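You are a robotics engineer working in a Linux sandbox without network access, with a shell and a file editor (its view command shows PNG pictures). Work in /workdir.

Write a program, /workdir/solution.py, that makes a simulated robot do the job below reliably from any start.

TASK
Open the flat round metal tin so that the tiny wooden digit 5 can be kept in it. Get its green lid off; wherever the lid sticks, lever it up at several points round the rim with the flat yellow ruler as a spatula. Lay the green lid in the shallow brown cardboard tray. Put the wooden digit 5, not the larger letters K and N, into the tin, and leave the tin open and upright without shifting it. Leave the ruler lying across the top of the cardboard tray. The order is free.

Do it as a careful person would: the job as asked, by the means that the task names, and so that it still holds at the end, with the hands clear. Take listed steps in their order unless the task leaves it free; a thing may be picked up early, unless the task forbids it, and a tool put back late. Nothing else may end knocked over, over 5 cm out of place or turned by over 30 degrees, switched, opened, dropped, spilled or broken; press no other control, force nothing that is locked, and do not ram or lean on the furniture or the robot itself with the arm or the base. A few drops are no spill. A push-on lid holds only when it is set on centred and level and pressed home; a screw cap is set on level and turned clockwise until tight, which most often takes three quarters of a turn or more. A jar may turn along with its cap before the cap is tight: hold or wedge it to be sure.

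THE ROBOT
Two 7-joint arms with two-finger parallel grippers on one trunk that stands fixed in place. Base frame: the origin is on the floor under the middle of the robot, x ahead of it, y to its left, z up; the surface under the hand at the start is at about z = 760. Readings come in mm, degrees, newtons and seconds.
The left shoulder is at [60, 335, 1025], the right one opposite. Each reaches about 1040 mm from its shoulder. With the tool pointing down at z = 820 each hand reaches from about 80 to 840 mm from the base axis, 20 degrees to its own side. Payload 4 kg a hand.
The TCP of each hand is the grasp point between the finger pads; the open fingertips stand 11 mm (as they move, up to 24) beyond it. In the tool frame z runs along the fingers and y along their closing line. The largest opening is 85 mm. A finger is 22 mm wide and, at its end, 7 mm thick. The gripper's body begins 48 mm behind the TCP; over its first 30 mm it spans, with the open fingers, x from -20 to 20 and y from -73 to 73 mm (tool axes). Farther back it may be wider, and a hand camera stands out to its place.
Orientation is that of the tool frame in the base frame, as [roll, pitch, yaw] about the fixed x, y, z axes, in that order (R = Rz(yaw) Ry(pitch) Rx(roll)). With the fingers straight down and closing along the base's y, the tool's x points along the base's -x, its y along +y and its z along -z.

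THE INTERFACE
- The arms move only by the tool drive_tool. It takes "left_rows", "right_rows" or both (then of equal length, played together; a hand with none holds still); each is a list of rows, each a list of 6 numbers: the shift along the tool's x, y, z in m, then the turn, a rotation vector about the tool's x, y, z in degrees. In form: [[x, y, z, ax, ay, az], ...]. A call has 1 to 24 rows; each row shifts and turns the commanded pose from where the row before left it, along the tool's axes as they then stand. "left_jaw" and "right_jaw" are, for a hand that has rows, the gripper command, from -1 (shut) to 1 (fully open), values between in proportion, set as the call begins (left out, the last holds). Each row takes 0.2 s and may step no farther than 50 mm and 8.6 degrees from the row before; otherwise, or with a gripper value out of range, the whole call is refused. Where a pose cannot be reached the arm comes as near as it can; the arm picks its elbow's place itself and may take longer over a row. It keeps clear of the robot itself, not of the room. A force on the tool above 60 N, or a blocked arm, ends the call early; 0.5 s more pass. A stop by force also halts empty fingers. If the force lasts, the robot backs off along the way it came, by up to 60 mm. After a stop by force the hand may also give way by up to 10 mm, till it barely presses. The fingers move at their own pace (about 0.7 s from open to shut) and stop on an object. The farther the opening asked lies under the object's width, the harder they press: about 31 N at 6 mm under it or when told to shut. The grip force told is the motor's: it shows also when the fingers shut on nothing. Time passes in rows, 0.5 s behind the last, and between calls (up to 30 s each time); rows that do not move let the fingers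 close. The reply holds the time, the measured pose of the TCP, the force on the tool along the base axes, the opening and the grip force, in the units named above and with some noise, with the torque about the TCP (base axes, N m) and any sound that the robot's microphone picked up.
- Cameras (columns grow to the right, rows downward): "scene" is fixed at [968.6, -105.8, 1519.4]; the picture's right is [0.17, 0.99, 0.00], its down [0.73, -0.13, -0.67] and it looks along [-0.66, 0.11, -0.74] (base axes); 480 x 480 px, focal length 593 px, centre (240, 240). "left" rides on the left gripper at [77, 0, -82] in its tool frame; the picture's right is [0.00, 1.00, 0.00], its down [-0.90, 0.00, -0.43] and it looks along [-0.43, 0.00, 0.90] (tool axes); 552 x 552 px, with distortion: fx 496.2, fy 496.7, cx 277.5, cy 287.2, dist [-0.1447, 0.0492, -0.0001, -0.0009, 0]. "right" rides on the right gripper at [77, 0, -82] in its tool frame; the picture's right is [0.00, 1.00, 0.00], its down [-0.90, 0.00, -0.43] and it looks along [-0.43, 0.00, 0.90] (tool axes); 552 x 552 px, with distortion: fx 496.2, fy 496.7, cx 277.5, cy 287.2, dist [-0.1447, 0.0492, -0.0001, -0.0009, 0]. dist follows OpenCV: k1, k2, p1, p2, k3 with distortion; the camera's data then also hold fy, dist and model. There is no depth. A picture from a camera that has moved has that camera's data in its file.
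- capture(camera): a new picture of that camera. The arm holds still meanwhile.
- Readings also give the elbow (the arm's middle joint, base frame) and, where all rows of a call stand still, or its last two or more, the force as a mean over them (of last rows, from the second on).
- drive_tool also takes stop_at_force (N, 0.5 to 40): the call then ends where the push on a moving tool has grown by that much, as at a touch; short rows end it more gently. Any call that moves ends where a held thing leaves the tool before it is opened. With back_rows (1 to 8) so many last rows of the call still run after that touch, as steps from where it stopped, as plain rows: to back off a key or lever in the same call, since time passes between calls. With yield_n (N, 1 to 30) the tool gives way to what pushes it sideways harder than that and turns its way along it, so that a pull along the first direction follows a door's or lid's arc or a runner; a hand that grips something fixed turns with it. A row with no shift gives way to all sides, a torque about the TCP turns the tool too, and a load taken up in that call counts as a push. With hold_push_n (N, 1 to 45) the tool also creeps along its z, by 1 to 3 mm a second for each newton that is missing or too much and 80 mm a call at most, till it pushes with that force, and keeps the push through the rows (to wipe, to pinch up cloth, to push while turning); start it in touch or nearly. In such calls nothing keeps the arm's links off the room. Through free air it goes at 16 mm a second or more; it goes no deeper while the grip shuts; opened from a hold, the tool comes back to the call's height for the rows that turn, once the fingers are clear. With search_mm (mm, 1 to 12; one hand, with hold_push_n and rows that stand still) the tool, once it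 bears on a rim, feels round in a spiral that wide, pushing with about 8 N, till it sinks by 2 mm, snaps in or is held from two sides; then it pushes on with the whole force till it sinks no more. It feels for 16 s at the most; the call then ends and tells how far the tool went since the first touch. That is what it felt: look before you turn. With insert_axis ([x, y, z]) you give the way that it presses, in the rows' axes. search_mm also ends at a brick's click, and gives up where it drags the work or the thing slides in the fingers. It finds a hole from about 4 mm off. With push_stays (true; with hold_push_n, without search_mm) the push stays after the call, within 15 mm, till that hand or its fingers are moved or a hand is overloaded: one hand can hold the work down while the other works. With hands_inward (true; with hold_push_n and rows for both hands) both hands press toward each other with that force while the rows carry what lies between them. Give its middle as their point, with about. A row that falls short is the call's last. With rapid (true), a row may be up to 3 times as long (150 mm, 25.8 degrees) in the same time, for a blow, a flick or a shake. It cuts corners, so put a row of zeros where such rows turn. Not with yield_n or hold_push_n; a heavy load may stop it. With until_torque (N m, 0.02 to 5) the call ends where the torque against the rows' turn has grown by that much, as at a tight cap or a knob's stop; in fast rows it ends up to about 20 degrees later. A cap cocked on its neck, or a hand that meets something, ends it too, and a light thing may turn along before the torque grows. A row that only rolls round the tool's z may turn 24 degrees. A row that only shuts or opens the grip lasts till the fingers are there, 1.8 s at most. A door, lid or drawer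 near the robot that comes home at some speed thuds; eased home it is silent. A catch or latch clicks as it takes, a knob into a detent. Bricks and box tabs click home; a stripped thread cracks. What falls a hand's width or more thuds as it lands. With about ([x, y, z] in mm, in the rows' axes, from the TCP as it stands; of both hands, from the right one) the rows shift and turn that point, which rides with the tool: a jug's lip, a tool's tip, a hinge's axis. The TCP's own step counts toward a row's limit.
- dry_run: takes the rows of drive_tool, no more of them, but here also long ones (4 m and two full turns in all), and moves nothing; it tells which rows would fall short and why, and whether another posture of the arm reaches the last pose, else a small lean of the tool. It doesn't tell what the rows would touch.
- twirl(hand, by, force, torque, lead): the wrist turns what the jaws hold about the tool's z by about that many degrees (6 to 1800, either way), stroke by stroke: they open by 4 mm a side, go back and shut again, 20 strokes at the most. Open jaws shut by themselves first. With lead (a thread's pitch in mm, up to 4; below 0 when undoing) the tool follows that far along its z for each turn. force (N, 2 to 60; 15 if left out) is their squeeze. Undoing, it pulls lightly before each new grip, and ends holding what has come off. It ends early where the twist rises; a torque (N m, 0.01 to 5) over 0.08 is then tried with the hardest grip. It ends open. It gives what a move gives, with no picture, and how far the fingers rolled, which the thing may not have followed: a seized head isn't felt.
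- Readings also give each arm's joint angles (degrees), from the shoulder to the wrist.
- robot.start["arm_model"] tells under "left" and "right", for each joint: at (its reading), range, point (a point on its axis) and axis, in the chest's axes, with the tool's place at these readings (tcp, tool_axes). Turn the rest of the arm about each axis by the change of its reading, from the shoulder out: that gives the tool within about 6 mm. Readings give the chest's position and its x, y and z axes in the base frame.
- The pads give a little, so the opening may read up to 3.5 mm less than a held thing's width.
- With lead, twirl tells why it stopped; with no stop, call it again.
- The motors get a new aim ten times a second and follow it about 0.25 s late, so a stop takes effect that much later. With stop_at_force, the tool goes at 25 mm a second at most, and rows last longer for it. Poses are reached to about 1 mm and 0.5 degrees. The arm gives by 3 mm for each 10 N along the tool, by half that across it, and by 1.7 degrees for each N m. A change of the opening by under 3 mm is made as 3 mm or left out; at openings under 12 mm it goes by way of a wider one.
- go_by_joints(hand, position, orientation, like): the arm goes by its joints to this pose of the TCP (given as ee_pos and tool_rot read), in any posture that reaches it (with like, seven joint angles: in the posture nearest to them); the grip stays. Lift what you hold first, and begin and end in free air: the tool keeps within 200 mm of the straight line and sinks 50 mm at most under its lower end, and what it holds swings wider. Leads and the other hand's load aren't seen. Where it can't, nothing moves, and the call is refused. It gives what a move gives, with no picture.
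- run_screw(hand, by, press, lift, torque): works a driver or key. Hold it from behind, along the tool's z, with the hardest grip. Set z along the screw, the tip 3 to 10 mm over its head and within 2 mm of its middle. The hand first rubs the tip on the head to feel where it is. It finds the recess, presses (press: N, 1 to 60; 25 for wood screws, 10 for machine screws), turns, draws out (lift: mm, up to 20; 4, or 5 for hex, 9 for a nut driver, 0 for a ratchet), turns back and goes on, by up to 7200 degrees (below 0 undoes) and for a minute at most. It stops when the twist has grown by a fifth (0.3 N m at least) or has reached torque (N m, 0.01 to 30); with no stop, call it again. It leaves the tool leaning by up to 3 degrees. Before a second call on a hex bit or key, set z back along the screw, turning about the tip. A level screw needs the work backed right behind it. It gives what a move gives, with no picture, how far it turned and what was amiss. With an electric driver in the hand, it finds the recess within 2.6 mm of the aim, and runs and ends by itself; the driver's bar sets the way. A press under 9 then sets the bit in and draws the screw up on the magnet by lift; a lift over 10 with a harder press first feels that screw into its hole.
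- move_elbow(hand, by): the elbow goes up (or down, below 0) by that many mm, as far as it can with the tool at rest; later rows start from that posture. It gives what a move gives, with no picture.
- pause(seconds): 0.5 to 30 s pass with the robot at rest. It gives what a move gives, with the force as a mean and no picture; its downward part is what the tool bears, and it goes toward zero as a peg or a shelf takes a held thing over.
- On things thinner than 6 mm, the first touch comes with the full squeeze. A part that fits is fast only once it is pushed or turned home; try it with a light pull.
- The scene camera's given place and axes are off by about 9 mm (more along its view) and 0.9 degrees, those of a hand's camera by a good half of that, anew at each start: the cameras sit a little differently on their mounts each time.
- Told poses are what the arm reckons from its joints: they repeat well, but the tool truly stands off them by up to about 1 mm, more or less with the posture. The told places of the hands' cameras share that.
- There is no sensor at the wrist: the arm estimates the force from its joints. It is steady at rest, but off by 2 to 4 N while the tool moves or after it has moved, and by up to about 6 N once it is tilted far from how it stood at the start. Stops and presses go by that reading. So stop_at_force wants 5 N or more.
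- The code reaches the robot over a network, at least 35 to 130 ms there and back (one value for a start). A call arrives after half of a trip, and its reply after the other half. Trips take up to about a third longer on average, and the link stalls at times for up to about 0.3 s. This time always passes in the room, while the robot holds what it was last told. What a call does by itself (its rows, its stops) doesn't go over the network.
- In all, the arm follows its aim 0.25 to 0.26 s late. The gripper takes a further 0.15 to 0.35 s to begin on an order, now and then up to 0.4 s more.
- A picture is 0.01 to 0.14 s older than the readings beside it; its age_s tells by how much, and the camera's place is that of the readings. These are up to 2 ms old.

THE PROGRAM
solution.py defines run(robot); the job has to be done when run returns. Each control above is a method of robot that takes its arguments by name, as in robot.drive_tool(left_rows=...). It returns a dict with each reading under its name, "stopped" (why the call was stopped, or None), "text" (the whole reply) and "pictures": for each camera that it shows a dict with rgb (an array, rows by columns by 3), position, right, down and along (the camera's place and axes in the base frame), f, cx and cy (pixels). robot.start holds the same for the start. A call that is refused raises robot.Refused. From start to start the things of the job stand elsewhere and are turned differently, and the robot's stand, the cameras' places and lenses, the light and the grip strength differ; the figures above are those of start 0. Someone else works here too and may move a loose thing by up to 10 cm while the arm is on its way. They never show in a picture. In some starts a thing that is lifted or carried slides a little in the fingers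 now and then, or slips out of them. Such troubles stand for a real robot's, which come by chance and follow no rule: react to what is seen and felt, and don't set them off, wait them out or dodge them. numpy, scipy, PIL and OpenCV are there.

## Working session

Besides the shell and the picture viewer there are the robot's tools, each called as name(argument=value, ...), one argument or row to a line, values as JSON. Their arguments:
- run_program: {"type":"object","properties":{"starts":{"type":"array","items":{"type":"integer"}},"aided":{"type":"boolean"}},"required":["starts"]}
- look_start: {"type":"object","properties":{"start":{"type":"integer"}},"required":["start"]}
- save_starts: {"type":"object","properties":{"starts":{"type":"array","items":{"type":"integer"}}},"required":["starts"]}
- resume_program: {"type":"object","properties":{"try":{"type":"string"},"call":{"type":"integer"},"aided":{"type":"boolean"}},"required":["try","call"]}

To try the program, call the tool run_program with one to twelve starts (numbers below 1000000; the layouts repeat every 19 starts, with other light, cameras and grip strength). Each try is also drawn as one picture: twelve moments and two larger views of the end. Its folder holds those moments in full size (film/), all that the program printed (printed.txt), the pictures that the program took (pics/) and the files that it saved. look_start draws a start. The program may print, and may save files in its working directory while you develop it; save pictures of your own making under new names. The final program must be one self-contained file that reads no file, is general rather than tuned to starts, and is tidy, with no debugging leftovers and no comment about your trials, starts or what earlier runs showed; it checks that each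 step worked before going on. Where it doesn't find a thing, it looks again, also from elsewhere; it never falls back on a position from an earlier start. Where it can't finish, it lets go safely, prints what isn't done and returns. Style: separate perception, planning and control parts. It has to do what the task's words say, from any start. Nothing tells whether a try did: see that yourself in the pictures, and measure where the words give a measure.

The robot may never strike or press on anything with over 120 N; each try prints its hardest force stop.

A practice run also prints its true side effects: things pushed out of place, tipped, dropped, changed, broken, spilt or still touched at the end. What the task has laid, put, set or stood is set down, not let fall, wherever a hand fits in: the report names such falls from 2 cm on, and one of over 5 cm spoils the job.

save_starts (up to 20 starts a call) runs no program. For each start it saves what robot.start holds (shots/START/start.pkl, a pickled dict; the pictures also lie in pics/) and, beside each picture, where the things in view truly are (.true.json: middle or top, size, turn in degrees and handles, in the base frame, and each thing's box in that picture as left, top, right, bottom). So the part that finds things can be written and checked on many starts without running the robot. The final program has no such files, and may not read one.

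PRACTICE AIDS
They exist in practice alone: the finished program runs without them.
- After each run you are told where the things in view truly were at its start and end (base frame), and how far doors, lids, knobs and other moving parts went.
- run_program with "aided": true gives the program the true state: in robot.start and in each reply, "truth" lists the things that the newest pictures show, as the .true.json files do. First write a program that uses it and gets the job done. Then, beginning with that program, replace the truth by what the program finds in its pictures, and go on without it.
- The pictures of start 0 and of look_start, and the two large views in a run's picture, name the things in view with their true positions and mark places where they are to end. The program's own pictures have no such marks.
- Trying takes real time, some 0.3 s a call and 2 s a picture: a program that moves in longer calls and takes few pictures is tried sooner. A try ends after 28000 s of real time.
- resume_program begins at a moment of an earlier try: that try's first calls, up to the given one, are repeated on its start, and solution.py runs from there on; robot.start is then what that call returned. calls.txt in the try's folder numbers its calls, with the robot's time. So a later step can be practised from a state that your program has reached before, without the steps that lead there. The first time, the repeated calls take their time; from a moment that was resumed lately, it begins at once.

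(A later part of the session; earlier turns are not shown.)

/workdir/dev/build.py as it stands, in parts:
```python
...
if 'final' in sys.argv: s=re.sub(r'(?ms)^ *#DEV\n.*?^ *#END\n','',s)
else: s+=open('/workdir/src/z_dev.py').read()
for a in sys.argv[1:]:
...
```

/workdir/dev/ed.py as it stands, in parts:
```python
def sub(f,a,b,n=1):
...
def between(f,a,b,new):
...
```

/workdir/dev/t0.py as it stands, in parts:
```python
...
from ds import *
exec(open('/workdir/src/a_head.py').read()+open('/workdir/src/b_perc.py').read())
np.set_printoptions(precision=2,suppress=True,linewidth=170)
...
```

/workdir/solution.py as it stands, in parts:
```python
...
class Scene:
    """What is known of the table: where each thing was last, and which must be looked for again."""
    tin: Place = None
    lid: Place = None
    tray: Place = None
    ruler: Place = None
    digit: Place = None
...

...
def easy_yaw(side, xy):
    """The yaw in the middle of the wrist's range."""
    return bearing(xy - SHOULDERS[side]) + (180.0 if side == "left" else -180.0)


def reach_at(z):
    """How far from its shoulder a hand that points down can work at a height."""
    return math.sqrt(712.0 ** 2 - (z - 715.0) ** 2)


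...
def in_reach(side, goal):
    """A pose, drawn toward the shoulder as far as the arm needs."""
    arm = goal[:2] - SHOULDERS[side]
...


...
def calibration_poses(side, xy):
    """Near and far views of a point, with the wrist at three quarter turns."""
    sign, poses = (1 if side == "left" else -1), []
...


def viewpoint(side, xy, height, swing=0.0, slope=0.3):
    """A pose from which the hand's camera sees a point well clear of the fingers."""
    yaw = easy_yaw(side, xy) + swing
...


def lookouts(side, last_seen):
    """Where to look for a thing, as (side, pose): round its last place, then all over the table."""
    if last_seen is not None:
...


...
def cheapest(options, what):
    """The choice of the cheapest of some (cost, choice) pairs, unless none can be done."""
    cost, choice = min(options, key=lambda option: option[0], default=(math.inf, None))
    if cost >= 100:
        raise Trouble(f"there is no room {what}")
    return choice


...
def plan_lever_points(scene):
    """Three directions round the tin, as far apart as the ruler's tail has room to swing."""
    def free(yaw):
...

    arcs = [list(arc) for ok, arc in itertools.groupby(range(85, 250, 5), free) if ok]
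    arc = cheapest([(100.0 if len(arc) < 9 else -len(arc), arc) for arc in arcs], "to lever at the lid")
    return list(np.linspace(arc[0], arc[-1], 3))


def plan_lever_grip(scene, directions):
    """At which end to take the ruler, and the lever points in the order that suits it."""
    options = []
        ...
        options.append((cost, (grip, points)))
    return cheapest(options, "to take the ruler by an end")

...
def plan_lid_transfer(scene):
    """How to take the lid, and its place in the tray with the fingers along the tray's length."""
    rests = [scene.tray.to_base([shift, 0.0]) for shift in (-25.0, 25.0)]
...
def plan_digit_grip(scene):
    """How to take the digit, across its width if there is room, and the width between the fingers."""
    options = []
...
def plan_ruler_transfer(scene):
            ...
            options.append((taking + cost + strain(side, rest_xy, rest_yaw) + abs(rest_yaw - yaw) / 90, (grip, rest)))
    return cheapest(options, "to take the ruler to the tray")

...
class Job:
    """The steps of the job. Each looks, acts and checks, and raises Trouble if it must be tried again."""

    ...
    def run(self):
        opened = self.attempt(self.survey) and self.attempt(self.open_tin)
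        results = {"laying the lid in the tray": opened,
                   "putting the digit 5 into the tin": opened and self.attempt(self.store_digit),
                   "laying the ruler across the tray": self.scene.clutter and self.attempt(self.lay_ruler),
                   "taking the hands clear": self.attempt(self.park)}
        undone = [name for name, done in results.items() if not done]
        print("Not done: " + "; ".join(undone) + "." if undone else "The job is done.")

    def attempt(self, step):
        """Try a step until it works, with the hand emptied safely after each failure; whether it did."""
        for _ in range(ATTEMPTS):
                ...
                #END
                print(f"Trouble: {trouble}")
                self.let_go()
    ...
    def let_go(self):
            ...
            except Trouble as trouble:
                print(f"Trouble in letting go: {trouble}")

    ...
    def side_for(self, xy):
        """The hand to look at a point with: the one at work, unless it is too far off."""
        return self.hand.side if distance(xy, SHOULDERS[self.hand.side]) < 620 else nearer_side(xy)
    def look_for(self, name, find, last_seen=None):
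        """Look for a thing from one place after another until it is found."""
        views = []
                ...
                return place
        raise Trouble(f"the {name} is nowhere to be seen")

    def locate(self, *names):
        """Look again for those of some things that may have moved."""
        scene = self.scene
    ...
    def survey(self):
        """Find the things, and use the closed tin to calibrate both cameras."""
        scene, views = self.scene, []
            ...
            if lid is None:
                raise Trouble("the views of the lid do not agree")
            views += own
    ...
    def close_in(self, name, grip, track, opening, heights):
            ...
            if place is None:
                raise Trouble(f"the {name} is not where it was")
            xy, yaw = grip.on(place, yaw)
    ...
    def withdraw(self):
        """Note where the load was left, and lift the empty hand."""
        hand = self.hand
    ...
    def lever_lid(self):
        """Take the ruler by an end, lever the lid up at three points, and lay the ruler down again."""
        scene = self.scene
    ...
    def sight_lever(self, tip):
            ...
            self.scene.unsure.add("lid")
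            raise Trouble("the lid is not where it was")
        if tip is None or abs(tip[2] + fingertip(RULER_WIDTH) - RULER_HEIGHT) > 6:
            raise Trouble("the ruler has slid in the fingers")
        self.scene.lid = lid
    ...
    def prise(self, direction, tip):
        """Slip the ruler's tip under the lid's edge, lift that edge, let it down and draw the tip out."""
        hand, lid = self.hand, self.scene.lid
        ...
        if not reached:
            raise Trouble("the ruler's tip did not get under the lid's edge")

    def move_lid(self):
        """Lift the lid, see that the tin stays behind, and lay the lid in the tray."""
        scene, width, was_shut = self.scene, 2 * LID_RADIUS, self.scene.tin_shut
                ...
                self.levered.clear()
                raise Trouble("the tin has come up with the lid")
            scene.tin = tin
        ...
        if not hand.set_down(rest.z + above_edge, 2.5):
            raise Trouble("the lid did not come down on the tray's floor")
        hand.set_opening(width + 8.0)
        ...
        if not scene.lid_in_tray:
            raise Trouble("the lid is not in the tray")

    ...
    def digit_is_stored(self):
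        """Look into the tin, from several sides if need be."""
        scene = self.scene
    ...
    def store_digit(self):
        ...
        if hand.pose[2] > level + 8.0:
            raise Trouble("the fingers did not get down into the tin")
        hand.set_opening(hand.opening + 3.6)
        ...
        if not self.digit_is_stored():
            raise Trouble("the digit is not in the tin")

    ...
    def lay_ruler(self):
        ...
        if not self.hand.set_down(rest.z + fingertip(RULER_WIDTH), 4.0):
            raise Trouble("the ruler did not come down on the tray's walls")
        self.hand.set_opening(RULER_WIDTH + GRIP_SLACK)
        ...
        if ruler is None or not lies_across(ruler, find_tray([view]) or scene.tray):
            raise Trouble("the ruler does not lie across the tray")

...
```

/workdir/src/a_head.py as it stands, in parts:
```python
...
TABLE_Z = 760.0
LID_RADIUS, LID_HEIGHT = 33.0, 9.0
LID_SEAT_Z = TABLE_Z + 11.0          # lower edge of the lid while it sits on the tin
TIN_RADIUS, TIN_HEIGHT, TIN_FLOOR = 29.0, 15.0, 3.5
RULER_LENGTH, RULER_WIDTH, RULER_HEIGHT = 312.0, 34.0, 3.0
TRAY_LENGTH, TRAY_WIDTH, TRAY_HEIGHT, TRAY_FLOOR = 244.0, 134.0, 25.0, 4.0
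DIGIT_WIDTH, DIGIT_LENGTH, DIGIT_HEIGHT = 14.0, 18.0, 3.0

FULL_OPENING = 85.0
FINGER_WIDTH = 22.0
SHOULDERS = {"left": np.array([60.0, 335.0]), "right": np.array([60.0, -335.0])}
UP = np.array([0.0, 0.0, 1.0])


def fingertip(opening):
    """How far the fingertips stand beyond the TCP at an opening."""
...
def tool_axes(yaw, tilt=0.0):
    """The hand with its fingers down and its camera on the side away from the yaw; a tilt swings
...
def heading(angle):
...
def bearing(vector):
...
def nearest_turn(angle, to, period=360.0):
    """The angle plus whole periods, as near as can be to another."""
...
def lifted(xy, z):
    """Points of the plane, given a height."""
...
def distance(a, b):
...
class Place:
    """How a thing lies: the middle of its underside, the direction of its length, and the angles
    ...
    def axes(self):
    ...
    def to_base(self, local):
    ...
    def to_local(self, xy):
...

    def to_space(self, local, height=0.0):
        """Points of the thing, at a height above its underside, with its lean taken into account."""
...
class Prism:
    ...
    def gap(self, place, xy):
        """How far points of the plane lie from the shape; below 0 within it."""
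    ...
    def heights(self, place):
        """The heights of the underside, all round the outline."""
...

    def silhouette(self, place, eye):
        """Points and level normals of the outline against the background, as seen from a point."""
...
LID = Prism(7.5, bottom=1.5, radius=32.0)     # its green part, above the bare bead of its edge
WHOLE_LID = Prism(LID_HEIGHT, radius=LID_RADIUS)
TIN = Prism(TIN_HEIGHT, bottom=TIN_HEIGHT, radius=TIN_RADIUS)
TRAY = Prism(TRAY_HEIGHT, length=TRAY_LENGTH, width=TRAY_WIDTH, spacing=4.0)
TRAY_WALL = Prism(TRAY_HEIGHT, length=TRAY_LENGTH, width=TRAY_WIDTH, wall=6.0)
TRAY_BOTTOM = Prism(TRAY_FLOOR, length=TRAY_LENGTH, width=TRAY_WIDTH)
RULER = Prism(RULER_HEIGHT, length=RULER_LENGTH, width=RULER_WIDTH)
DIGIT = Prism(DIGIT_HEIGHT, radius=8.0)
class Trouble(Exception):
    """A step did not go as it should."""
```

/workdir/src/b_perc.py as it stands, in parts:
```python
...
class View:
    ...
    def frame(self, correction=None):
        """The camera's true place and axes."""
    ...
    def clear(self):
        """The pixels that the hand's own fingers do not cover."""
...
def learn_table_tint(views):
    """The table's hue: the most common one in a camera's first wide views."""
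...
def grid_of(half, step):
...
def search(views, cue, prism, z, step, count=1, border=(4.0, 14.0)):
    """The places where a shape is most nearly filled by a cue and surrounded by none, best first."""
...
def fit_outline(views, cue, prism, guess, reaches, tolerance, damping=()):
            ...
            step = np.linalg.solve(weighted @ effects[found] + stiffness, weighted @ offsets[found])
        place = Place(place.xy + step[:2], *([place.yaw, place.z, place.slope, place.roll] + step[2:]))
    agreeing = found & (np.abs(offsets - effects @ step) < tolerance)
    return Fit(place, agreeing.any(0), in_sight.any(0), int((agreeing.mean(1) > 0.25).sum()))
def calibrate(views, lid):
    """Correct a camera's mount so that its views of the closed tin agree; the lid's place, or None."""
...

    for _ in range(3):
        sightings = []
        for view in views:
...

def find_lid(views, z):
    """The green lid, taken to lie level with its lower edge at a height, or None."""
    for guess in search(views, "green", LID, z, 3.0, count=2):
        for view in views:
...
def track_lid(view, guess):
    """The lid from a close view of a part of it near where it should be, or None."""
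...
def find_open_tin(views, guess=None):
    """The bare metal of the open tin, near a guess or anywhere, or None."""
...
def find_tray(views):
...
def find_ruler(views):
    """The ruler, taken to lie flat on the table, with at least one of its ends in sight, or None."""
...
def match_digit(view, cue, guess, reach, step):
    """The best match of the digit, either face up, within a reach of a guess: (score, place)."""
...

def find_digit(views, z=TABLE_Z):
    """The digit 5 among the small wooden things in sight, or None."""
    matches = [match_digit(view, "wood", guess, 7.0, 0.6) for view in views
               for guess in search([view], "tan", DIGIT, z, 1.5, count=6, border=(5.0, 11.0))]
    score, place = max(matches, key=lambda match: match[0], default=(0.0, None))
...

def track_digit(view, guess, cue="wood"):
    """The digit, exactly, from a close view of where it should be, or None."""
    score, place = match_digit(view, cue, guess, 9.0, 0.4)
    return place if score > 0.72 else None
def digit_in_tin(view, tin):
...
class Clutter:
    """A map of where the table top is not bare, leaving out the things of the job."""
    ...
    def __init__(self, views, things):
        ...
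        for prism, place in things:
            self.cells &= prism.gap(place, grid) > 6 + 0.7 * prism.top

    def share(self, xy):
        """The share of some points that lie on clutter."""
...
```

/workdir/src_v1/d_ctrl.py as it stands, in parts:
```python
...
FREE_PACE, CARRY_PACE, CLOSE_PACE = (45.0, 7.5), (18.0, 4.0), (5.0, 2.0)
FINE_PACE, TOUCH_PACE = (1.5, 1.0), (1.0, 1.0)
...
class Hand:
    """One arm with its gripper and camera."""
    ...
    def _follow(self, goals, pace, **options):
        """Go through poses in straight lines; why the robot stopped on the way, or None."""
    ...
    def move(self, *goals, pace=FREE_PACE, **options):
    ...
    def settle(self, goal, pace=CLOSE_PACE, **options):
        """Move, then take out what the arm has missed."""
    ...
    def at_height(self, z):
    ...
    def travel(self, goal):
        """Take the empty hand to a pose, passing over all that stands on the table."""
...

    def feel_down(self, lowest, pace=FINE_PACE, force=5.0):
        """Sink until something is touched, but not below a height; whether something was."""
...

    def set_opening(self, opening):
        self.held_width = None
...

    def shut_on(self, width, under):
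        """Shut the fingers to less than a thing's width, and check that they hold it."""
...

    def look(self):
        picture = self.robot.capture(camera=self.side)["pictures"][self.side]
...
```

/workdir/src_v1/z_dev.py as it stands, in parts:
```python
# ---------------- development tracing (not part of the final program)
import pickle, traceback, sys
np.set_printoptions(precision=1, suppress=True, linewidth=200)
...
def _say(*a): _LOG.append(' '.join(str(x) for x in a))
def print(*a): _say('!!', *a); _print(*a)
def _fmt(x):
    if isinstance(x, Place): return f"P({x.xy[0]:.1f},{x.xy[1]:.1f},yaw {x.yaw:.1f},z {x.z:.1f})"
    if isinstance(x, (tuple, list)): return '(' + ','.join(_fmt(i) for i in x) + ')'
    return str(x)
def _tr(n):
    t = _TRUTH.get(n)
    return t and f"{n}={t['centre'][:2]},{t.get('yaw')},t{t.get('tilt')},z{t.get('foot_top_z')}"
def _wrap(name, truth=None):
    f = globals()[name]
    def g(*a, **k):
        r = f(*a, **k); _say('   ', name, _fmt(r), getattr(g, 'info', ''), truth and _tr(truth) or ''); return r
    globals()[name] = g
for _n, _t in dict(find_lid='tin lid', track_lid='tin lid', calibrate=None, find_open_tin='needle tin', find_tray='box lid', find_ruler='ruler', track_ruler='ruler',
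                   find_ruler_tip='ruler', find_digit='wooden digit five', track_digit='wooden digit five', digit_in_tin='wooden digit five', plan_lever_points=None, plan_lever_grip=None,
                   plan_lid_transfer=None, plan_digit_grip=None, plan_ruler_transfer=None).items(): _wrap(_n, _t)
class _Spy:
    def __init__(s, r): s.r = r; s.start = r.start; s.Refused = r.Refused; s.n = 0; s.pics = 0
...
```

```bash
cd /workdir && cat > src/c_plan.py <<'E'


# ======================================================================================
# Planning
# ======================================================================================
# A pose of a hand is the array [x, y, z, yaw, tilt]; the yaw counts whole turns of the wrist.
# Costs are about 0 for what is easy and IMPOSSIBLE or more for what cannot be done.

IMPOSSIBLE = 100.0
TRAVEL_Z = TABLE_Z + 125.0           # the TCP's height for moves with an empty hand
CARRY_LIFT = TRAY_HEIGHT + 10.0      # how far above the table the fingertips carry a thing
LEVER_OVERHANG = 45.0                # from the ruler's working end to the fingers
LEVER_LEAN = 8.0
SHAPES = {"tin": TIN, "lid": WHOLE_LID, "ruler": RULER, "digit": DIGIT}
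GRIP_SLACK = {"lid": 14.0, "ruler": 7.0, "digit": 7.0}     # how much wider than a thing the fingers come down


def pose(xy, z, yaw, tilt=0.0):
    return np.array([xy[0], xy[1], z, yaw, tilt], float)


def raised(goal, by):
    return pose(goal, goal[2] + by, *goal[3:])


@dataclass
class Scene:
    """What is known of the table: where each thing was last, and which must be looked for again."""
    tin: Place = None
    lid: Place = None
    tray: Place = None
    ruler: Place = None
    digit: Place = None
    clutter: Clutter = None
    unsure: set = field(default_factory=set)

    def things(self, but=None):
        known = [(prism, getattr(self, name)) for name, prism in SHAPES.items() if name != but]
        return [(TRAY_WALL, self.tray), (TRAY_BOTTOM, self.tray)] + [thing for thing in known if thing[1]]

    def room(self, points, z, but):
        """How far each of some points is from the things that reach above a height."""
        gaps = [prism.gap(place, points) for prism, place in self.things(but) if prism.summit(place) > z + 1]
        return np.min([np.full(points.shape[:-1], math.inf), *gaps], 0)

    def rested(self, name, place):
        """A thing's measured place, made exactly level if it lies on a surface of known height."""
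        floor = TABLE_Z + TRAY_FLOOR * (TRAY.gap(self.tray, place.xy) < 0)
        if name == "digit":
            return replace(place, z=floor)
        levels, tolerance = ((floor, LID_SEAT_Z), 3.0) if name == "lid" else ((TABLE_Z, TABLE_Z + TRAY_HEIGHT), 4.5)
        for level in levels:
            if np.abs(SHAPES[name].heights(place) - level).max() < tolerance:
                return Place(place.xy, place.yaw, level)
        return place

    @property
    def lid_in_tray(self):
        return self.lid.lies_on(TABLE_Z + TRAY_FLOOR)

    @property
    def ruler_across_tray(self):
        """The ruler lies level on both long walls, near the tray's middle and more or less square to it."""
        along, across = np.abs(self.tray.to_local(self.ruler.xy))
        skew = abs(nearest_turn(self.ruler.yaw - self.tray.yaw - 90.0, 0.0, 180.0))
        return self.ruler.lies_on(TABLE_Z + TRAY_HEIGHT) and along < 48 and across < 28 and skew < 35


@dataclass(frozen=True)
class Grip:
    """A way to hold a thing, in the thing's own axes."""
    name: str
    side: str
    spot: np.ndarray         # midway between the fingers
    turn: float              # the hand's yaw
    width: float
    depth: float = 0.0       # how far the fingertips reach below the thing's underside

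    def contacts(self, place):
        return place.to_space(self.spot + np.outer([-0.5, 0.5], self.width * heading(self.turn + 90)))

    def span(self, place):
        """The opening at which the fingers meet the thing."""
        first, second = self.contacts(place)
        return distance(first, second) + SHAPES[self.name].top * abs(first[2] - second[2]) / self.width

    def tips(self, place):
        contacts = self.contacts(place)
        return lifted(contacts[:, :2].mean(0), max(contacts[:, 2].min() - self.depth, TABLE_Z))

    def on(self, place, near_yaw=None):
        """The pose of the hand for a place of the thing."""
        tips = self.tips(place)
        yaw = nearest_turn(place.yaw + self.turn, easy_yaw(self.side, tips[:2]) if near_yaw is None else near_yaw)
        tilt = np.clip(-heading(self.turn) @ [place.slope, place.roll], -25.0, 25.0)
        tcp = tips - tool_axes(yaw, tilt)[:, 2] * fingertip(self.span(place))
        return pose(tcp, tcp[2], yaw, tilt)

    def under(self, hand_pose):
        """The place on the table under the thing, for a pose of the hand."""
        yaw = hand_pose[3] - self.turn
        return Place(Place(hand_pose[:2], yaw).to_base(-self.spot), yaw)

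    @property
    def carry_z(self):
        return TABLE_Z + CARRY_LIFT + fingertip(self.width)


def easy_yaw(side, xy):
    """The yaw in the middle of the wrist's range."""
    return bearing(xy - SHOULDERS[side]) + (180.0 if side == "left" else -180.0)


def reach_at(z):
    """How far from its shoulder a hand that points down can work at a height."""
    return math.sqrt(712.0 ** 2 - (z - 715.0) ** 2)


def strain(side, goal):
    """The cost to an arm of working at a pose."""
    out, twist = distance(goal, SHOULDERS[side]), abs(goal[3] - easy_yaw(side, goal[:2]))
    return (IMPOSSIBLE * (not 250 < out < reach_at(TRAVEL_Z - 30) or twist > 155)
            + max(out - 640, 300 - out, 0) / 40 + max(twist - 110, 0) / 30 + twist / 1000)


def in_reach(side, goal):
    """A pose, drawn toward the shoulder as far as the arm needs."""
    arm = goal[:2] - SHOULDERS[side]
    return pose(SHOULDERS[side] + arm * min(1.0, reach_at(goal[2]) / np.linalg.norm(arm)), *goal[2:])


def nearer_side(xy):
    return min(SHOULDERS, key=lambda side: distance(xy, SHOULDERS[side]))


def parking(side):
    sign = 1 if side == "left" else -1
    return pose([450.0, sign * 480.0], TABLE_Z + 200.0, sign * 130.0)


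def survey_poses(side):
    y = 180.0 if side == "left" else -180.0
    return [pose([500.0, y], TABLE_Z + 290.0, 0.0, 10.0), pose([480.0, y], TABLE_Z + 270.0, 0.0, 35.0)]


def calibration_poses(side, xy):
    """Near and far views of a point, with the wrist at three quarter turns."""
    sign, poses = (1 if side == "left" else -1), []
    for yaw, height, ahead, aside in ((0, 190, 20, 50), (0, 85, 15, 0), (90, 190, -50, -60),
                                      (90, 90, 30, 0), (180, 170, 60, 40), (180, 85, -5, -10)):
        spot = Place(xy, sign * yaw).to_base([ahead, aside])
        poses.append(in_reach(side, pose(spot, TABLE_Z + height, sign * yaw)))
    return poses


def viewpoint(side, xy, height, swing=0.0, slope=0.4):
    """A pose from which the hand's camera sees a point well clear of the fingers."""
    yaw = easy_yaw(side, xy) + swing
    return in_reach(side, pose(xy + heading(yaw) * (77.0 - slope * (height + 82.0)), TABLE_Z + height, yaw))


def lookouts(side, last_seen):
    """Where to look for a thing, as (side, pose): round its last place, then all over the table."""
    if last_seen:
        for swing in (-45.0, 45.0, 120.0, -120.0):
            yield side, viewpoint(side, last_seen.xy, 210.0, swing)
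    for y, x in ((350, 380), (170, 400), (170, 560), (-30, 560), (-30, 360), (-250, 380), (-250, 560)):
        xy = np.array([x, y], float)
        for swing in (0.0, 80.0):
            yield nearer_side(xy), viewpoint(nearer_side(xy), xy, 200.0, swing)


def cheapest(options, what):
    """The choice of the cheapest of some (cost, choice) pairs, unless none can be done."""
    cost, choice = min(options, key=lambda option: option[0], default=(math.inf, None))
    if cost >= IMPOSSIBLE:
        raise Stuck(f"there is no room {what}")
    return choice


def grip_cost(scene, grip, place, near_yaw=None):
    """The cost of bringing the fingers down round a thing at a place."""
    goal, tips = grip.on(place, near_yaw), grip.tips(place)
    across = grip.span(place) / 2 + np.linspace(0, GRIP_SLACK[grip.name] / 2 + 10, 5)
    prints = Place(tips[:2], goal[3]).to_base([[x, y] for x in (-11, -4, 4, 11) for y in (*across, *-across)])
    room = scene.room(prints, tips[2], grip.name).min()
    cost = strain(grip.side, goal) + IMPOSSIBLE * (room < 1) + max(10 - room, 0) / 2
    if tips[2] < TABLE_Z + 7:
        off_table = np.mean(prints[:, 0] < scene.clutter.table_edge)
        cost += 30 * scene.clutter.share(prints) + 4 * off_table + IMPOSSIBLE * (off_table > 0.8)
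    return cost


def footprint(name, margin):
    """Points on and round a thing, in its own axes."""
    half = np.abs(SHAPES[name].points).max(0) + margin
    points = np.stack(np.meshgrid(*(np.linspace(-h, h, int(h / 6) + 3) for h in half)), -1).reshape(-1, 2)
    return points[SHAPES[name].gap(Place(np.zeros(2)), points) < margin + 2]


def plan_carry(scene, grip, start, goal):
    """A way for a held thing that passes over little else, and where on it to turn: (cost, poses)."""
    body, options = footprint(grip.name, 10.0), []
    length, swing = distance(start, goal), goal[3] - start[3]
    sideways = heading(bearing(goal[:2] - start[:2]) + 90)
    for aside, (first_turn, last_turn) in itertools.product((0.0, 0.2, -0.2, 0.4, -0.4), ((0, 0), (0, 1), (1, 1))):
        corner = (start[:2] + goal[:2]) / 2 + aside * length * sideways
        turns = [(start, first_turn), (corner, first_turn), (corner, last_turn), (goal, last_turn), (goal, 1)]
        path = [in_reach(grip.side, pose(xy, goal[2], start[3] + share * swing, goal[4])) for xy, share in turns]
        steps = np.concatenate([np.linspace(a, b, 2 + int(np.linalg.norm(b - a) / 10))[1:]
                                for a, b in zip([start] + path, path)])
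        places = [grip.under(step) for step in steps]
        swept = np.array([place.to_base(body) for place in places])
        crossings = (scene.room(swept, TABLE_Z, grip.name) < 0).any(1).sum()
        off_table = sum(place.xy[0] < scene.clutter.table_edge + 25 for place in places)
        to_arm = min(np.linalg.norm(swept - base, axis=-1).min() for base in SHOULDERS.values())
        cost = (crossings / 5 + off_table + len(steps) * (scene.clutter.share(swept) + 1 / 40)
                + max(100 - to_arm, 0) / 4 + max(strain(grip.side, step) for step in path) / 2)
        options.append((cost, path))
    return min(options, key=lambda option: option[0])


def plan_put_down(scene, grip, hand_pose):
    """A bare place on the table for the held thing, near to where it is."""
    body, options = footprint(grip.name, 0.0), []
    for shift, swing in itertools.product(grid_of((175, 175), 25.0).reshape(-1, 2), (0, 25, -25, 60, -60)):
        goal = pose(hand_pose[:2] + shift, 0.0, hand_pose[3] + swing)
        place = grip.under(goal)
        points = place.to_base(body)
        room, to_edge = scene.room(points, TABLE_Z, grip.name).min(), place.xy[0] - scene.clutter.table_edge
        if room > 5 and to_edge > 35:
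            cost = (np.linalg.norm(shift) / 25 + abs(swing) / 12 + max(32 - room, 0) / 4 + strain(grip.side, goal)
                    + 200 * scene.clutter.share(points) + 20 * np.mean(points[:, 0] < scene.clutter.table_edge))
            options.append((cost, place))
    options = sorted(options, key=lambda option: option[0])[:20]
    return cheapest([(cost + grip_cost(scene, grip, place, hand_pose[3]), place) for cost, place in options],
                    f"to put the {grip.name} down")


def plan_lever_points(scene):
    """Three directions round the tin, as far apart as the ruler's tail has room to swing."""
    def free(yaw):
        body = Place(scene.tin.xy + heading(yaw) * (48.0 + RULER_LENGTH / 2), yaw).to_base(footprint("ruler", 10.0))
        hand = pose(scene.tin.xy + heading(yaw) * (48.0 + LEVER_OVERHANG), 0.0, yaw)
        return (TRAY.gap(scene.tray, body).min() > 5 and scene.clutter.share(body) < 0.1
                and strain("left", hand) < IMPOSSIBLE)

    arcs = [list(arc) for ok, arc in itertools.groupby(range(85, 250, 5), free) if ok]
    arc = cheapest([(IMPOSSIBLE if len(arc) < 9 else -len(arc), arc) for arc in arcs], "to lever at the lid")
    return list(np.linspace(arc[0], arc[-1], 3))


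def lever_start(scene, grip, direction):
    """The pose above the first lever point, with the ruler's tail a little raised."""
    overhang = RULER_LENGTH / 2 - abs(grip.spot[0])
    return pose(scene.tin.xy + heading(direction) * (46.0 + overhang), grip.carry_z, direction, -3.0)


def plan_lever_grip(scene, directions):
    """At which end to take the ruler, and the lever points in the order that suits it."""
    options = []
    for end, overhang in itertools.product((1, -1), (LEVER_OVERHANG, 38.0, 55.0)):
        spot = np.array([end * (RULER_LENGTH / 2 - overhang), 0.0])
        grip = Grip("ruler", "left", spot, 90.0 + 90.0 * end, RULER_WIDTH)
        taking = grip_cost(scene, grip, scene.ruler) + abs(overhang - LEVER_OVERHANG) / 5
        for points in (directions, directions[::-1]):
            carrying, _ = plan_carry(scene, grip, grip.on(scene.ruler), lever_start(scene, grip, points[0]))
            options.append((taking + min(carrying, IMPOSSIBLE / 2), (grip, points)))
    return cheapest(options, "to take the ruler by an end")


def lever_pose(lid, direction, held, radius, height, lean=LEVER_LEAN):
    """The pose that puts the top of the held ruler's tip at a radius from the lid's middle and a
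    height above the table, with the ruler's tail raised by an angle."""
    tip, tilt = held.to_space([-RULER_LENGTH / 2, 0.0], RULER_HEIGHT), held.slope - lean
    target = lifted(lid.xy + heading(direction) * radius, TABLE_Z + height)
    tcp = target - tool_axes(direction, tilt) @ tool_axes(0.0).T @ tip
    return pose(tcp, tcp[2], direction, tilt)


def plan_lid_transfer(scene):
    """How to take the lid, and its place in the tray with the fingers along the tray's length."""
    rest_xy = min(scene.tray.to_base([[-25.0, 0.0], [25.0, 0.0]]), key=lambda xy: distance(xy, scene.lid.xy))
    options = []
    for side, turn_ in itertools.product(SHOULDERS, range(0, 360, 10)):
        grip = Grip("lid", side, np.zeros(2), turn_, 2 * LID_RADIUS, depth=-1.0)
        yaw = grip.on(scene.lid)[3]
        rest_yaw = nearest_turn(scene.tray.yaw + 90, yaw, 180.0)
        askew = np.ptp(grip.contacts(scene.lid)[:, 2])
        cost = (grip_cost(scene, grip, scene.lid) + strain(side, pose(rest_xy, 0.0, rest_yaw))
                + abs(rest_yaw - yaw) / 60 + askew + (side == "left"))
        options.append((cost, (grip, Place(rest_xy, rest_yaw - turn_, TABLE_Z + TRAY_FLOOR))))
    return cheapest(options, "to take the lid")


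def plan_digit_grip(scene):
    """How to take the digit: across its width and about its middle, if there is room for that."""
    options = []
    for side, flip, (turn_, width), shift in itertools.product(SHOULDERS, (0, 180), DIGIT_WIDTHS, (0, 4, -4, 7, -7)):
        grip = Grip("digit", side, shift * heading(turn_), turn_ + flip, width)
        at_tin = pose(scene.tin.xy, 0.0, grip.on(scene.digit)[3])
        cost = (grip_cost(scene, grip, scene.digit) + strain(side, at_tin)
                + (width - DIGIT_WIDTH) / 2 + 2 * (turn_ % 90 != 0) + abs(shift) / 2)
        options.append((cost, grip))
    return cheapest(options, "to take the digit")


def ruler_grips(scene):
    """The ways to take the ruler, with their costs: near its middle, and as deep as it can be had."""
    options = []
    for side, along, turn_, depth in itertools.product(SHOULDERS, range(-120, 121, 30), (0.0, 180.0), (6.0, 1.5)):
        grip = Grip("ruler", side, np.array([along, 0.0]), turn_, RULER_WIDTH)
        grip = replace(grip, depth=min(depth, grip.tips(scene.ruler)[2] - TABLE_Z))
        options.append((grip_cost(scene, grip, scene.ruler) + abs(along) / 30 - grip.depth / 3 + 2, grip))
    return [option for option in options if option[0] < IMPOSSIBLE]


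def plan_ruler_transfer(scene):
    """How to take the ruler, and its place: squarely across the tray's middle, clear of tin and digit."""
    rests = []
    for skew, shift, slide in itertools.product((0, 15, -15, 28, -28), (0, 20, -20, 40, -40), (0, 20, -20)):
        rest = Place(scene.tray.to_base([shift, slide]), scene.tray.yaw + 90 + skew, TABLE_Z + TRAY_HEIGHT)
        in_way = sum(max(42 - RULER.gap(rest, place.xy), 0) for place in (scene.tin, scene.digit) if place)
        rests.append((abs(skew) / 5 + (abs(shift) + abs(slide)) / 20 + in_way, rest))
    options = []
    for (taking, grip), (cost, rest), flip in itertools.product(
            sorted(ruler_grips(scene), key=lambda option: option[0])[:40],
            sorted(rests, key=lambda option: option[0])[:10], (0, 180)):
        rest, yaw = replace(rest, yaw=rest.yaw + flip), grip.on(scene.ruler)[3]
        goal = grip.on(rest, yaw)
        options.append((taking + cost + strain(grip.side, goal) + abs(goal[3] - yaw) / 90, (grip, rest)))
    return cheapest(options, "to take the ruler to the tray")
E
python3 - <<'E'
exec(open('/workdir/dev/ed.py').read())
sub('a_head.py','''    def to_space(self, local, height=0.0):''','''    def lies_on(self, level):
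        return abs(self.z - level) + abs(self.slope) + abs(self.roll) < 0.1

    def to_space(self, local, height=0.0):''')
sub('a_head.py','''    def silhouette(self''','''    def summit(self, place):
        """The height of the highest point."""
        half = np.array([self.length, self.width]) / 2 + self.radius
        return place.z + self.top + half @ np.abs(place.frame[2, :2])

    def silhouette(self''')
sub('a_head.py','''DIGIT_WIDTH, DIGIT_LENGTH, DIGIT_HEIGHT = 14.0, 18.0, 3.0
''','''DIGIT_WIDTH, DIGIT_HEIGHT = 14.0, 3.0
DIGIT_WIDTHS = ((90, DIGIT_WIDTH), (75, 16.5), (105, 16.5), (60, 18.5), (120, 18.5), (0, 18.0))     # by the hand's yaw
''')
sub('a_head.py','FINGER_WIDTH = 22.0\n','')
sub('a_head.py','UP = np.array([0.0, 0.0, 1.0])\n','')
sub('a_head.py','''    """A step did not go as it should."""
''','''    """A step did not go as it should."""


class Stuck(Trouble):
    """A step did not go as it should, and is unlikely to when tried again."""
''')
sub('b_perc.py','''> 6 + 0.7 * prism.top''','''> 6 + 0.7 * (prism.summit(place) - TABLE_Z)''')
sub('d_ctrl.py','''        for _ in range(3):
            if np.abs(self.pose - goal).max() < 0.4:''','''        for _ in range(2):
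            if np.abs(self.pose - goal).max() < 0.7:''')
between('d_ctrl.py','    def feel_down','    def set_opening','''    def feel_down(self, level, under):
        """Sink to a height, then slowly up to some way under it, until something is touched; whether
        something was."""
        near = self.pose[2] < level + 7.0
        return bool((not near and self._follow([self.at_height(level + 5.0)], CLOSE_PACE, stop_at_force=6.0))
                    or self._follow([self.at_height(level - under)], TOUCH_PACE, stop_at_force=5.0))

''')
between('d_ctrl.py','    def shut_on','    def look','''    def shut_on(self, least, most, under):
        """Shut the fingers to less than a thing's width, and check that they hold something that wide."""
        self.set_opening(least - under)
        if self.squeeze < 6 or not least - 2 < self.opening < most + 3:
            raise Trouble("the fingers did not shut on the thing")
        self.held_width = self.opening

''')
E
cat > src/e_job.py <<'E'


# ======================================================================================
# The job
# ======================================================================================

PATIENCE = 20        # the number of setbacks that one step may have; being stuck counts as seven
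FINDERS = {"tin": lambda views: find_open_tin(views[:1]), "tray": find_tray, "lid": find_loose_lid,
           "ruler": find_loose_ruler, "digit": lambda views: find_digit(views[:1])}
TRACKERS = {"lid": track_lid, "ruler": track_ruler, "digit": track_digit}


class Job:
    """The steps of the job. Each looks, acts and checks, and raises Trouble if it must be tried again."""

    def __init__(self, robot):
        self.hands = {side: Hand(robot, side) for side in SHOULDERS}
        self.hand = self.hands["left"]       # the one at work; the other keeps out of the way
        self.scene = Scene()
        self.grip = None                     # the grip on the thing that was last taken, until it is left
        self.levered = []                    # the directions at which the lid has been levered up

    # ---- running the steps

    def run(self):
        found = self.attempt(self.survey)
        opened = found and self.attempt(self.open_tin)
        results = {"laying the lid in the tray": opened,
                   "laying the ruler across the tray": found and self.attempt(self.lay_ruler),
                   "putting the digit 5 into the tin": opened and self.attempt(self.store_digit),
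                   "taking the hands clear": self.attempt(self.park)}
        undone = [name for name, done in results.items() if not done]
        print("Not done: " + "; ".join(undone) + "." if undone else "The job is done.")

    def attempt(self, step):
        """Try a step until it works, with the hand emptied safely after each failure; whether it did."""
        setbacks = 0
        while setbacks < PATIENCE:
            try:
                step()
                return True
            except Exception as trouble:
                #DEV
                if not isinstance(trouble, Trouble): print(traceback.format_exc())
                #END
                print(f"Trouble: {trouble}")
                setbacks += 1 if type(trouble) is Trouble else 7
                self.let_go()
        return False

    def let_go(self):
        """Set down what the hand holds, at a bare place if possible, and lift the hand clear."""
        for action in (self.put_aside, self.put_down, self.withdraw):
            try:
                if self.hand.held_width or action == self.withdraw:
                    action()
            except Trouble as trouble:
                print(f"Trouble in letting go: {trouble}")

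    def park(self):
        self.hand.travel(parking(self.hand.side))

    def use(self, side):
        if side != self.hand.side:
            self.park()
            self.hand = self.hands[side]
        return self.hand

    # ---- looking

    def look_from(self, side, goal):
        hand = self.use(side)
        hand.travel(goal)
        if hand.opening < FULL_OPENING - 6:
            hand.set_opening(FULL_OPENING)
        return hand.look()

    def side_for(self, xy):
        """The hand to look at a point with: the one at work, unless it is too far off."""
        return self.hand.side if distance(xy, SHOULDERS[self.hand.side]) < 620 else nearer_side(xy)

    def look_for(self, name, find, last_seen=None):
        """Look for a thing from one place after another until it is found."""
        views = []
        for side, goal in lookouts(last_seen and self.side_for(last_seen.xy), last_seen):
            views = [self.look_from(side, goal)] + views[:2]
            place = find(views)
            if place:
                return place
        raise Stuck(f"the {name} is nowhere to be seen")

    def locate(self, *names):
        """Look again for those of some things that may have moved."""
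        scene = self.scene
        for name in names:
            if name in scene.unsure:
                place = self.look_for(name, FINDERS[name], getattr(scene, name))
                setattr(scene, name, scene.rested(name, place) if name in TRACKERS else place)
                scene.unsure.discard(name)

    def survey(self):
        """Find the things, and use the closed tin to calibrate both cameras."""
        scene, views = self.scene, []
        for side in ("left", "right"):
            own = [self.look_from(side, goal) for goal in survey_poses(side)]
            self.hand.camera.table_tint = learn_table_tint(own)
            views += own
        lid = find_lid(views) or self.look_for("lid", find_lid)
        for side in ("right", "left"):
            hand, own = self.use(side), []
            for goal in calibration_poses(side, lid.xy):
                hand.move(goal)
                own.append(hand.look())
            lid = calibrate(own, lid)
            if lid is None:
                raise Trouble("the views of the lid do not agree")
            views += own
        scene.lid, scene.tin = lid, Place(lid.xy)
        scene.tray = find_tray(views) or self.look_for("tray", find_tray)
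        scene.ruler = find_ruler(views) or self.look_for("ruler", find_ruler)
        scene.digit = find_digit(views[:4]) or find_digit(views[4:])
        scene.unsure = set() if scene.digit else {"digit"}
        scene.clutter = Clutter(views, scene.things())

    # ---- taking things and putting them down

    def close_in(self, grip):
        """Come down over a thing in stages, checking at each that it is still there; the pose to grip it."""
        hand, name, place = self.use(grip.side), grip.name, getattr(self.scene, grip.name)
        self.scene.unsure.add(name)
        goal = grip.on(place)
        hand.travel(in_reach(grip.side, pose(goal, max(TRAVEL_Z - 20.0, goal[2] + 70.0), goal[3])))
        hand.set_opening(grip.span(place) + GRIP_SLACK[name])
        for last_stage in (False, True):
            if last_stage:
                over = grip.depth + SHAPES[name].top + np.ptp(grip.contacts(place)[:, 2]) + 10.0
                hand.move(raised(goal, over + 25.0))
                hand.move(raised(goal, over), pace=CLOSE_PACE, stop_at_force=10.0)
            place = TRACKERS[name](hand.look(), place)
            if place is None:
                raise Trouble(f"the {name} is not where it was")
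            goal = grip.on(place, goal[3])
        setattr(self.scene, name, place)
        return goal

    def take(self, grip):
        """Grip a thing and lift it a little; a thin one with the fingertips pressed on what it lies on."""
        goal = self.close_in(grip)
        hand, place = self.hand, getattr(self.scene, grip.name)
        span = grip.span(place)
        hand.settle(raised(goal, 6.0 + max(grip.depth, 0.0) + 5.0 * (grip.name == "lid")))
        if grip.depth == 0 or grip.tips(place)[2] < TABLE_Z + 0.5:
            growth = fingertip(span) - fingertip(hand.opening)
            if not hand.feel_down(goal[2] - growth, 7.0) or hand.pose[2] > goal[2] + 2.0:
                raise Trouble(f"the fingertips did not come down beside the {grip.name}")
            hand.move(raised(hand.pose, growth - 1.0))
        else:
            hand.move(goal, pace=(2.5, 1.0), stop_at_force=8.0)
        hand.shut_on(DIGIT_WIDTH if grip.name == "digit" else span - 0.3 * (grip.width - span), span,
                     4.0 if grip.name == "digit" else 6.5)
        self.grip = grip
        hand.move(*plan_lift(self.scene, grip, hand.pose), pace=(2.0, 1.0))

    def carry(self, goal):
        """Take the held thing to above a pose, low over the table."""
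        hand, z = self.hand, self.grip.carry_z
        hand.move(pose(hand.pose, z, hand.pose[3], goal[4]), pace=(7.0, 2.0))
        hand.move(*plan_carry(self.scene, self.grip, hand.pose, pose(goal, z, *goal[3:]))[1], pace=CARRY_PACE)

    def put_aside(self, tilt=0.0):
        """Lay the held thing on a bare place nearby, given the hand's tilt at which it is level."""
        goal = self.grip.on(plan_put_down(self.scene, self.grip, self.hand.pose), self.hand.pose[3])
        self.carry(pose(goal, *goal[2:4], tilt))
        self.put_down()

    def put_down(self):
        hand = self.hand
        hand.feel_down(TABLE_Z + fingertip(hand.held_width), 2.0)
        hand.set_opening(hand.opening + 6.0)

    def withdraw(self):
        """Note where the load was left, and lift the empty hand."""
        hand = self.hand
        if self.grip:
            setattr(self.scene, self.grip.name, self.grip.under(hand.pose))
            self.grip = None
        if hand.squeeze > 4:
            hand.set_opening(hand.opening + 4.0)
        if hand.pose[2] < TRAVEL_Z - 50:
            hand.move(raised(hand.pose, 12.0), pace=(3.0, 1.0))
            hand.move(hand.at_height(TRAVEL_Z - 40), pace=CARRY_PACE)

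    # ---- the lid

    def open_tin(self):
        scene = self.scene
        self.locate("tray", "ruler")
        if not scene.ruler.lies_on(TABLE_Z):
            self.take(cheapest(ruler_grips(scene), "to take the ruler"))
            self.put_aside()
            self.withdraw()
            self.locate("ruler")
        self.locate("lid")
        if scene.lid.lies_on(LID_SEAT_Z) and len(self.levered) < 3:
            scene.tin = Place(scene.lid.xy)
            self.lever_lid()
        if not scene.lid_in_tray:
            self.move_lid()

    def lever_lid(self):
        """Take the ruler by an end, lever the lid up at three points, and lay the ruler down again."""
        scene, points = self.scene, plan_lever_points(self.scene)
        fresh = [point for point in points if all(abs(point - done) > 12 for done in self.levered)]
        grip, directions = plan_lever_grip(scene, fresh or points)
        self.take(grip)
        self.carry(lever_start(scene, grip, directions[0]))
        hand = self.hand
        held = self.sight_lever(Place(np.array([abs(grip.spot[0]), 0.0]), 0.0, -fingertip(RULER_WIDTH)))
        for direction in directions:
            arc = np.linspace(hand.pose[3], direction, 8)
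            hand.move(*[lever_pose(scene.lid, step, held, 48.0, 13.0) for step in arc], pace=(8.0, 4.0))
            hand.settle(lever_pose(scene.lid, direction, held, 40.0, 6.5))
            held = self.sight_lever(held)
            self.prise(direction, held)
            self.levered.append(direction)
        self.put_aside(held.slope)
        self.withdraw()
        scene.unsure.discard("ruler")

    def sight_lever(self, held):
        """See that the lid is still there, and how the ruler now lies in the hand."""
        view = self.hand.look()
        lid, held = track_lid(view, self.scene.lid), track_held_ruler(view, held)
        if lid is None or distance(lid.xy, self.scene.tin.xy) > 5:
            self.scene.unsure.add("lid")
            raise Trouble("the lid is not where it was")
        if held is None or abs(held.slope) > 6:
            raise Trouble("the ruler has slid in the fingers")
        self.scene.lid = lid
        return held

    def prise(self, direction, held):
        """Slip the ruler's tip under the lid's edge, lift that edge, let it down and draw the tip out."""
        hand, lid = self.hand, self.scene.lid
        under = lever_pose(lid, direction, held, TIN_RADIUS + 1.4, 6.5)
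        hand.move(lever_pose(lid, direction, held, 37.0, 6.5), under, pace=FINE_PACE, stop_at_force=10.0)
        if np.dot(hand.pose[:2] - under[:2], heading(direction)) > 1.8:
            hand.move(lever_pose(lid, direction, held, 44.0, 6.5), pace=FINE_PACE)
            raise Trouble("the ruler's tip did not get under the lid's edge")
        hand.move(lever_pose(lid, direction, held, TIN_RADIUS + 1.4, 13.5, LEVER_LEAN - 3.0), pace=FINE_PACE)
        #DEV
        hand.look()
        #END
        hand.move(under, lever_pose(lid, direction, held, 44.0, 6.5), pace=(2.0, 1.0))

    def move_lid(self):
        """Lift the lid, see that the tin stays behind, and lay the lid in the tray."""
        scene = self.scene
        grip, rest = plan_lid_transfer(scene)
        self.take(grip)
        hand = self.hand
        if distance(scene.lid.xy, scene.tin.xy) < 10:
            seat = hand.pose
            self.carry(pose(seat[:2] + 48.0 * heading(seat[3]), 0.0, seat[3]))
            tin = find_open_tin([hand.look()], scene.tin)
            if tin is None:
                self.carry(seat)
                self.put_down()
                self.levered.clear()
                raise Trouble("the tin has come up with the lid")
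            scene.tin = tin
        else:
            scene.unsure.add("tin")
        goal = grip.on(rest, hand.pose[3])
        self.carry(goal)
        scene.unsure.add("tray")
        if not hand.feel_down(goal[2], 4.0) or hand.pose[2] > goal[2] + 10.0:
            raise Trouble("the lid did not come down on the tray's floor")
        hand.set_opening(hand.opening + 8.0)
        self.withdraw()
        self.locate("tray", "lid")
        if not scene.lid_in_tray:
            raise Trouble("the lid is not in the tray")

    # ---- the ruler's last place

    def lay_ruler(self):
        scene = self.scene
        self.locate("tray", "ruler")
        if scene.ruler_across_tray:
            return
        grip, rest = plan_ruler_transfer(scene)
        self.take(grip)
        goal = grip.on(rest, self.hand.pose[3])
        self.carry(goal)
        scene.unsure.add("tray")
        if not self.hand.feel_down(goal[2], 7.0):
            raise Trouble("the ruler did not come down on the tray's walls")
        self.hand.set_opening(RULER_WIDTH + GRIP_SLACK["ruler"])
        self.withdraw()
        self.locate("tray", "ruler")
        if not scene.ruler_across_tray:
            raise Trouble("the ruler does not lie across the tray")

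    # ---- the digit

    def store_digit(self):
        scene = self.scene
        self.locate("tin")
        if scene.digit and distance(scene.digit.xy, scene.tin.xy) < 60 and self.digit_is_stored():
            return
        self.locate("digit")
        grip = plan_digit_grip(scene)
        self.take(grip)
        hand = self.hand
        self.carry(pose(scene.tin.xy, 0.0, hand.pose[3]))
        tin = find_open_tin([hand.look()], scene.tin)
        if tin is None:
            scene.unsure.add("tin")
            raise Trouble("the tin is not where it was")
        scene.tin, floor = tin, TABLE_Z + TIN_FLOOR + fingertip(grip.width)
        hand.settle(pose(tin.xy, floor + TIN_HEIGHT + 3.0, hand.pose[3]))
        hand.feel_down(floor, 1.5)
        if hand.pose[2] > floor + 8.0:
            raise Trouble("the fingers did not get down into the tin")
        hand.set_opening(hand.opening + 3.6)
        self.withdraw()
        if not self.digit_is_stored():
            raise Trouble("the digit is not in the tin")

    def digit_is_stored(self):
        """Look into the tin, from several sides if need be."""
        tin, side = self.scene.tin, self.side_for(self.scene.tin.xy)
        for swing in (0.0, 70.0, -70.0):
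            view = self.look_from(side, viewpoint(side, tin.xy, 90.0, swing, slope=0.15))
            seen = find_open_tin([view], tin)
            if seen and digit_in_tin(view, seen):
                return True
        return False


def run(robot):
    Job(robot).run()
E
python3 - <<'E'
exec(open('/workdir/dev/ed.py').read())
sub('c_plan.py','''def plan_carry(scene''','''def plan_lift(scene, grip, start):
    """The first few mm of lifting; a ruler that has got under the lid's edge is drawn out first."""
    place = getattr(scene, grip.name)
    if grip.name == "ruler" and place.lies_on(TABLE_Z) and WHOLE_LID.gap(scene.lid, place.to_base(RULER.points)).min() < 3:
        half = np.array([RULER_LENGTH, RULER_WIDTH]) / 2
        away = heading(bearing(place.to_base(np.clip(place.to_local(scene.lid.xy), -half, half)) - scene.lid.xy))
        return [raised(start, 3.0), pose(start[:2] + 10.0 * away, start[2] + 3.0, *start[3:])]
    return [raised(start, 7.0)]


def plan_carry(scene''')
sub('b_perc.py','''def find_lid(views, z):
    """The green lid, taken to lie level with its lower edge at a height, or None."""
    for guess in search(views, "green", LID, z, 3.0, count=2):''','''def find_lid(views):
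    """The green lid, taken to sit on the tin, or None."""
    for guess in search(views, "green", LID, LID_SEAT_Z, 3.0, count=2):''')
sub('b_perc.py','''def find_digit(views, z=TABLE_Z):''','''def find_digit(views):''')
sub('b_perc.py','''search([view], "tan", DIGIT, z, 1.5''','''search([view], "tan", DIGIT, TABLE_Z, 1.5''')
sub('b_perc.py','''def track_digit(view, guess, cue="wood"):''','''def track_digit(view, guess):''')
sub('b_perc.py','''match_digit(view, cue, guess, 9.0, 0.4)''','''match_digit(view, "wood", guess, 9.0, 0.4)''')
sub('b_perc.py','''        place = Place(place.xy + step[:2], *([place.yaw, place.z, place.slope, place.roll] + step[2:]))
''','''        step[3 + len(damping):] = 0.0
        place = Place(place.xy + step[:2], *([place.yaw, place.z, place.slope, place.roll] + step[2:]))
''')
between('z_dev.py','def _fmt','def _tr','''def _fmt(x):
    if isinstance(x, Place): return f"P({x.xy[0]:.1f},{x.xy[1]:.1f},yaw {x.yaw:.1f},z {x.z:.1f}" + (f",sl {x.slope:.1f},ro {x.roll:.1f})" if x.slope or x.roll else ")")
    if isinstance(x, Grip): return f"G({x.side[0]},{x.spot},turn {x.turn:.0f},w {x.width},d {x.depth:.1f})"
    if isinstance(x, (tuple, list)): return '(' + ','.join(_fmt(i) for i in x) + ')'
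    return str(x)
''')
between('z_dev.py','for _n, _t in','class _Spy','''for _n, _t in dict(find_lid='tin lid', find_loose_lid='tin lid', track_lid='tin lid', calibrate=None, find_open_tin='needle tin', find_tray='box lid', find_ruler='ruler', find_loose_ruler='ruler', track_ruler='ruler',
                   track_held_ruler='ruler', find_digit='wooden digit five', track_digit='wooden digit five', digit_in_tin='wooden digit five', plan_lever_points=None, plan_lever_grip=None,
                   plan_lid_transfer=None, plan_digit_grip=None, plan_ruler_transfer=None, plan_put_down=None).items(): _wrap(_n, _t)
FINDERS.update(tray=find_tray, lid=find_loose_lid, ruler=find_loose_ruler); TRACKERS.update(lid=track_lid, ruler=track_ruler, digit=track_digit)
''')
sub('z_dev.py',"def g(*a, **k):\n        r = f(*a, **k); _say('   ', name, _fmt(r),","def g(*a, **k):\n        t0 = time.process_time(); r = f(*a, **k); dt = time.process_time() - t0; _say('   ', name, _fmt(r), f'[{dt:.1f}s]' if dt > 1 else '',")
sub('z_dev.py','import pickle, traceback, sys','import pickle, traceback, sys, time')
E
python3 dev/build.py && sed -n 1,30p dev/lay.py
```

```text
built 1461 lines
import json,numpy as np
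def layout(s):
    th={};al=[]
    for c in ['left','right','scene']:
        for t in json.load(open(f'/workdir/shots/{s}/pics/000_{c}.true.json'))['things']:
            if 'centre' in t and not any(a['name']==t['name'] and a['centre']==t['centre'] for a in al): al.append(t)
    return al
```

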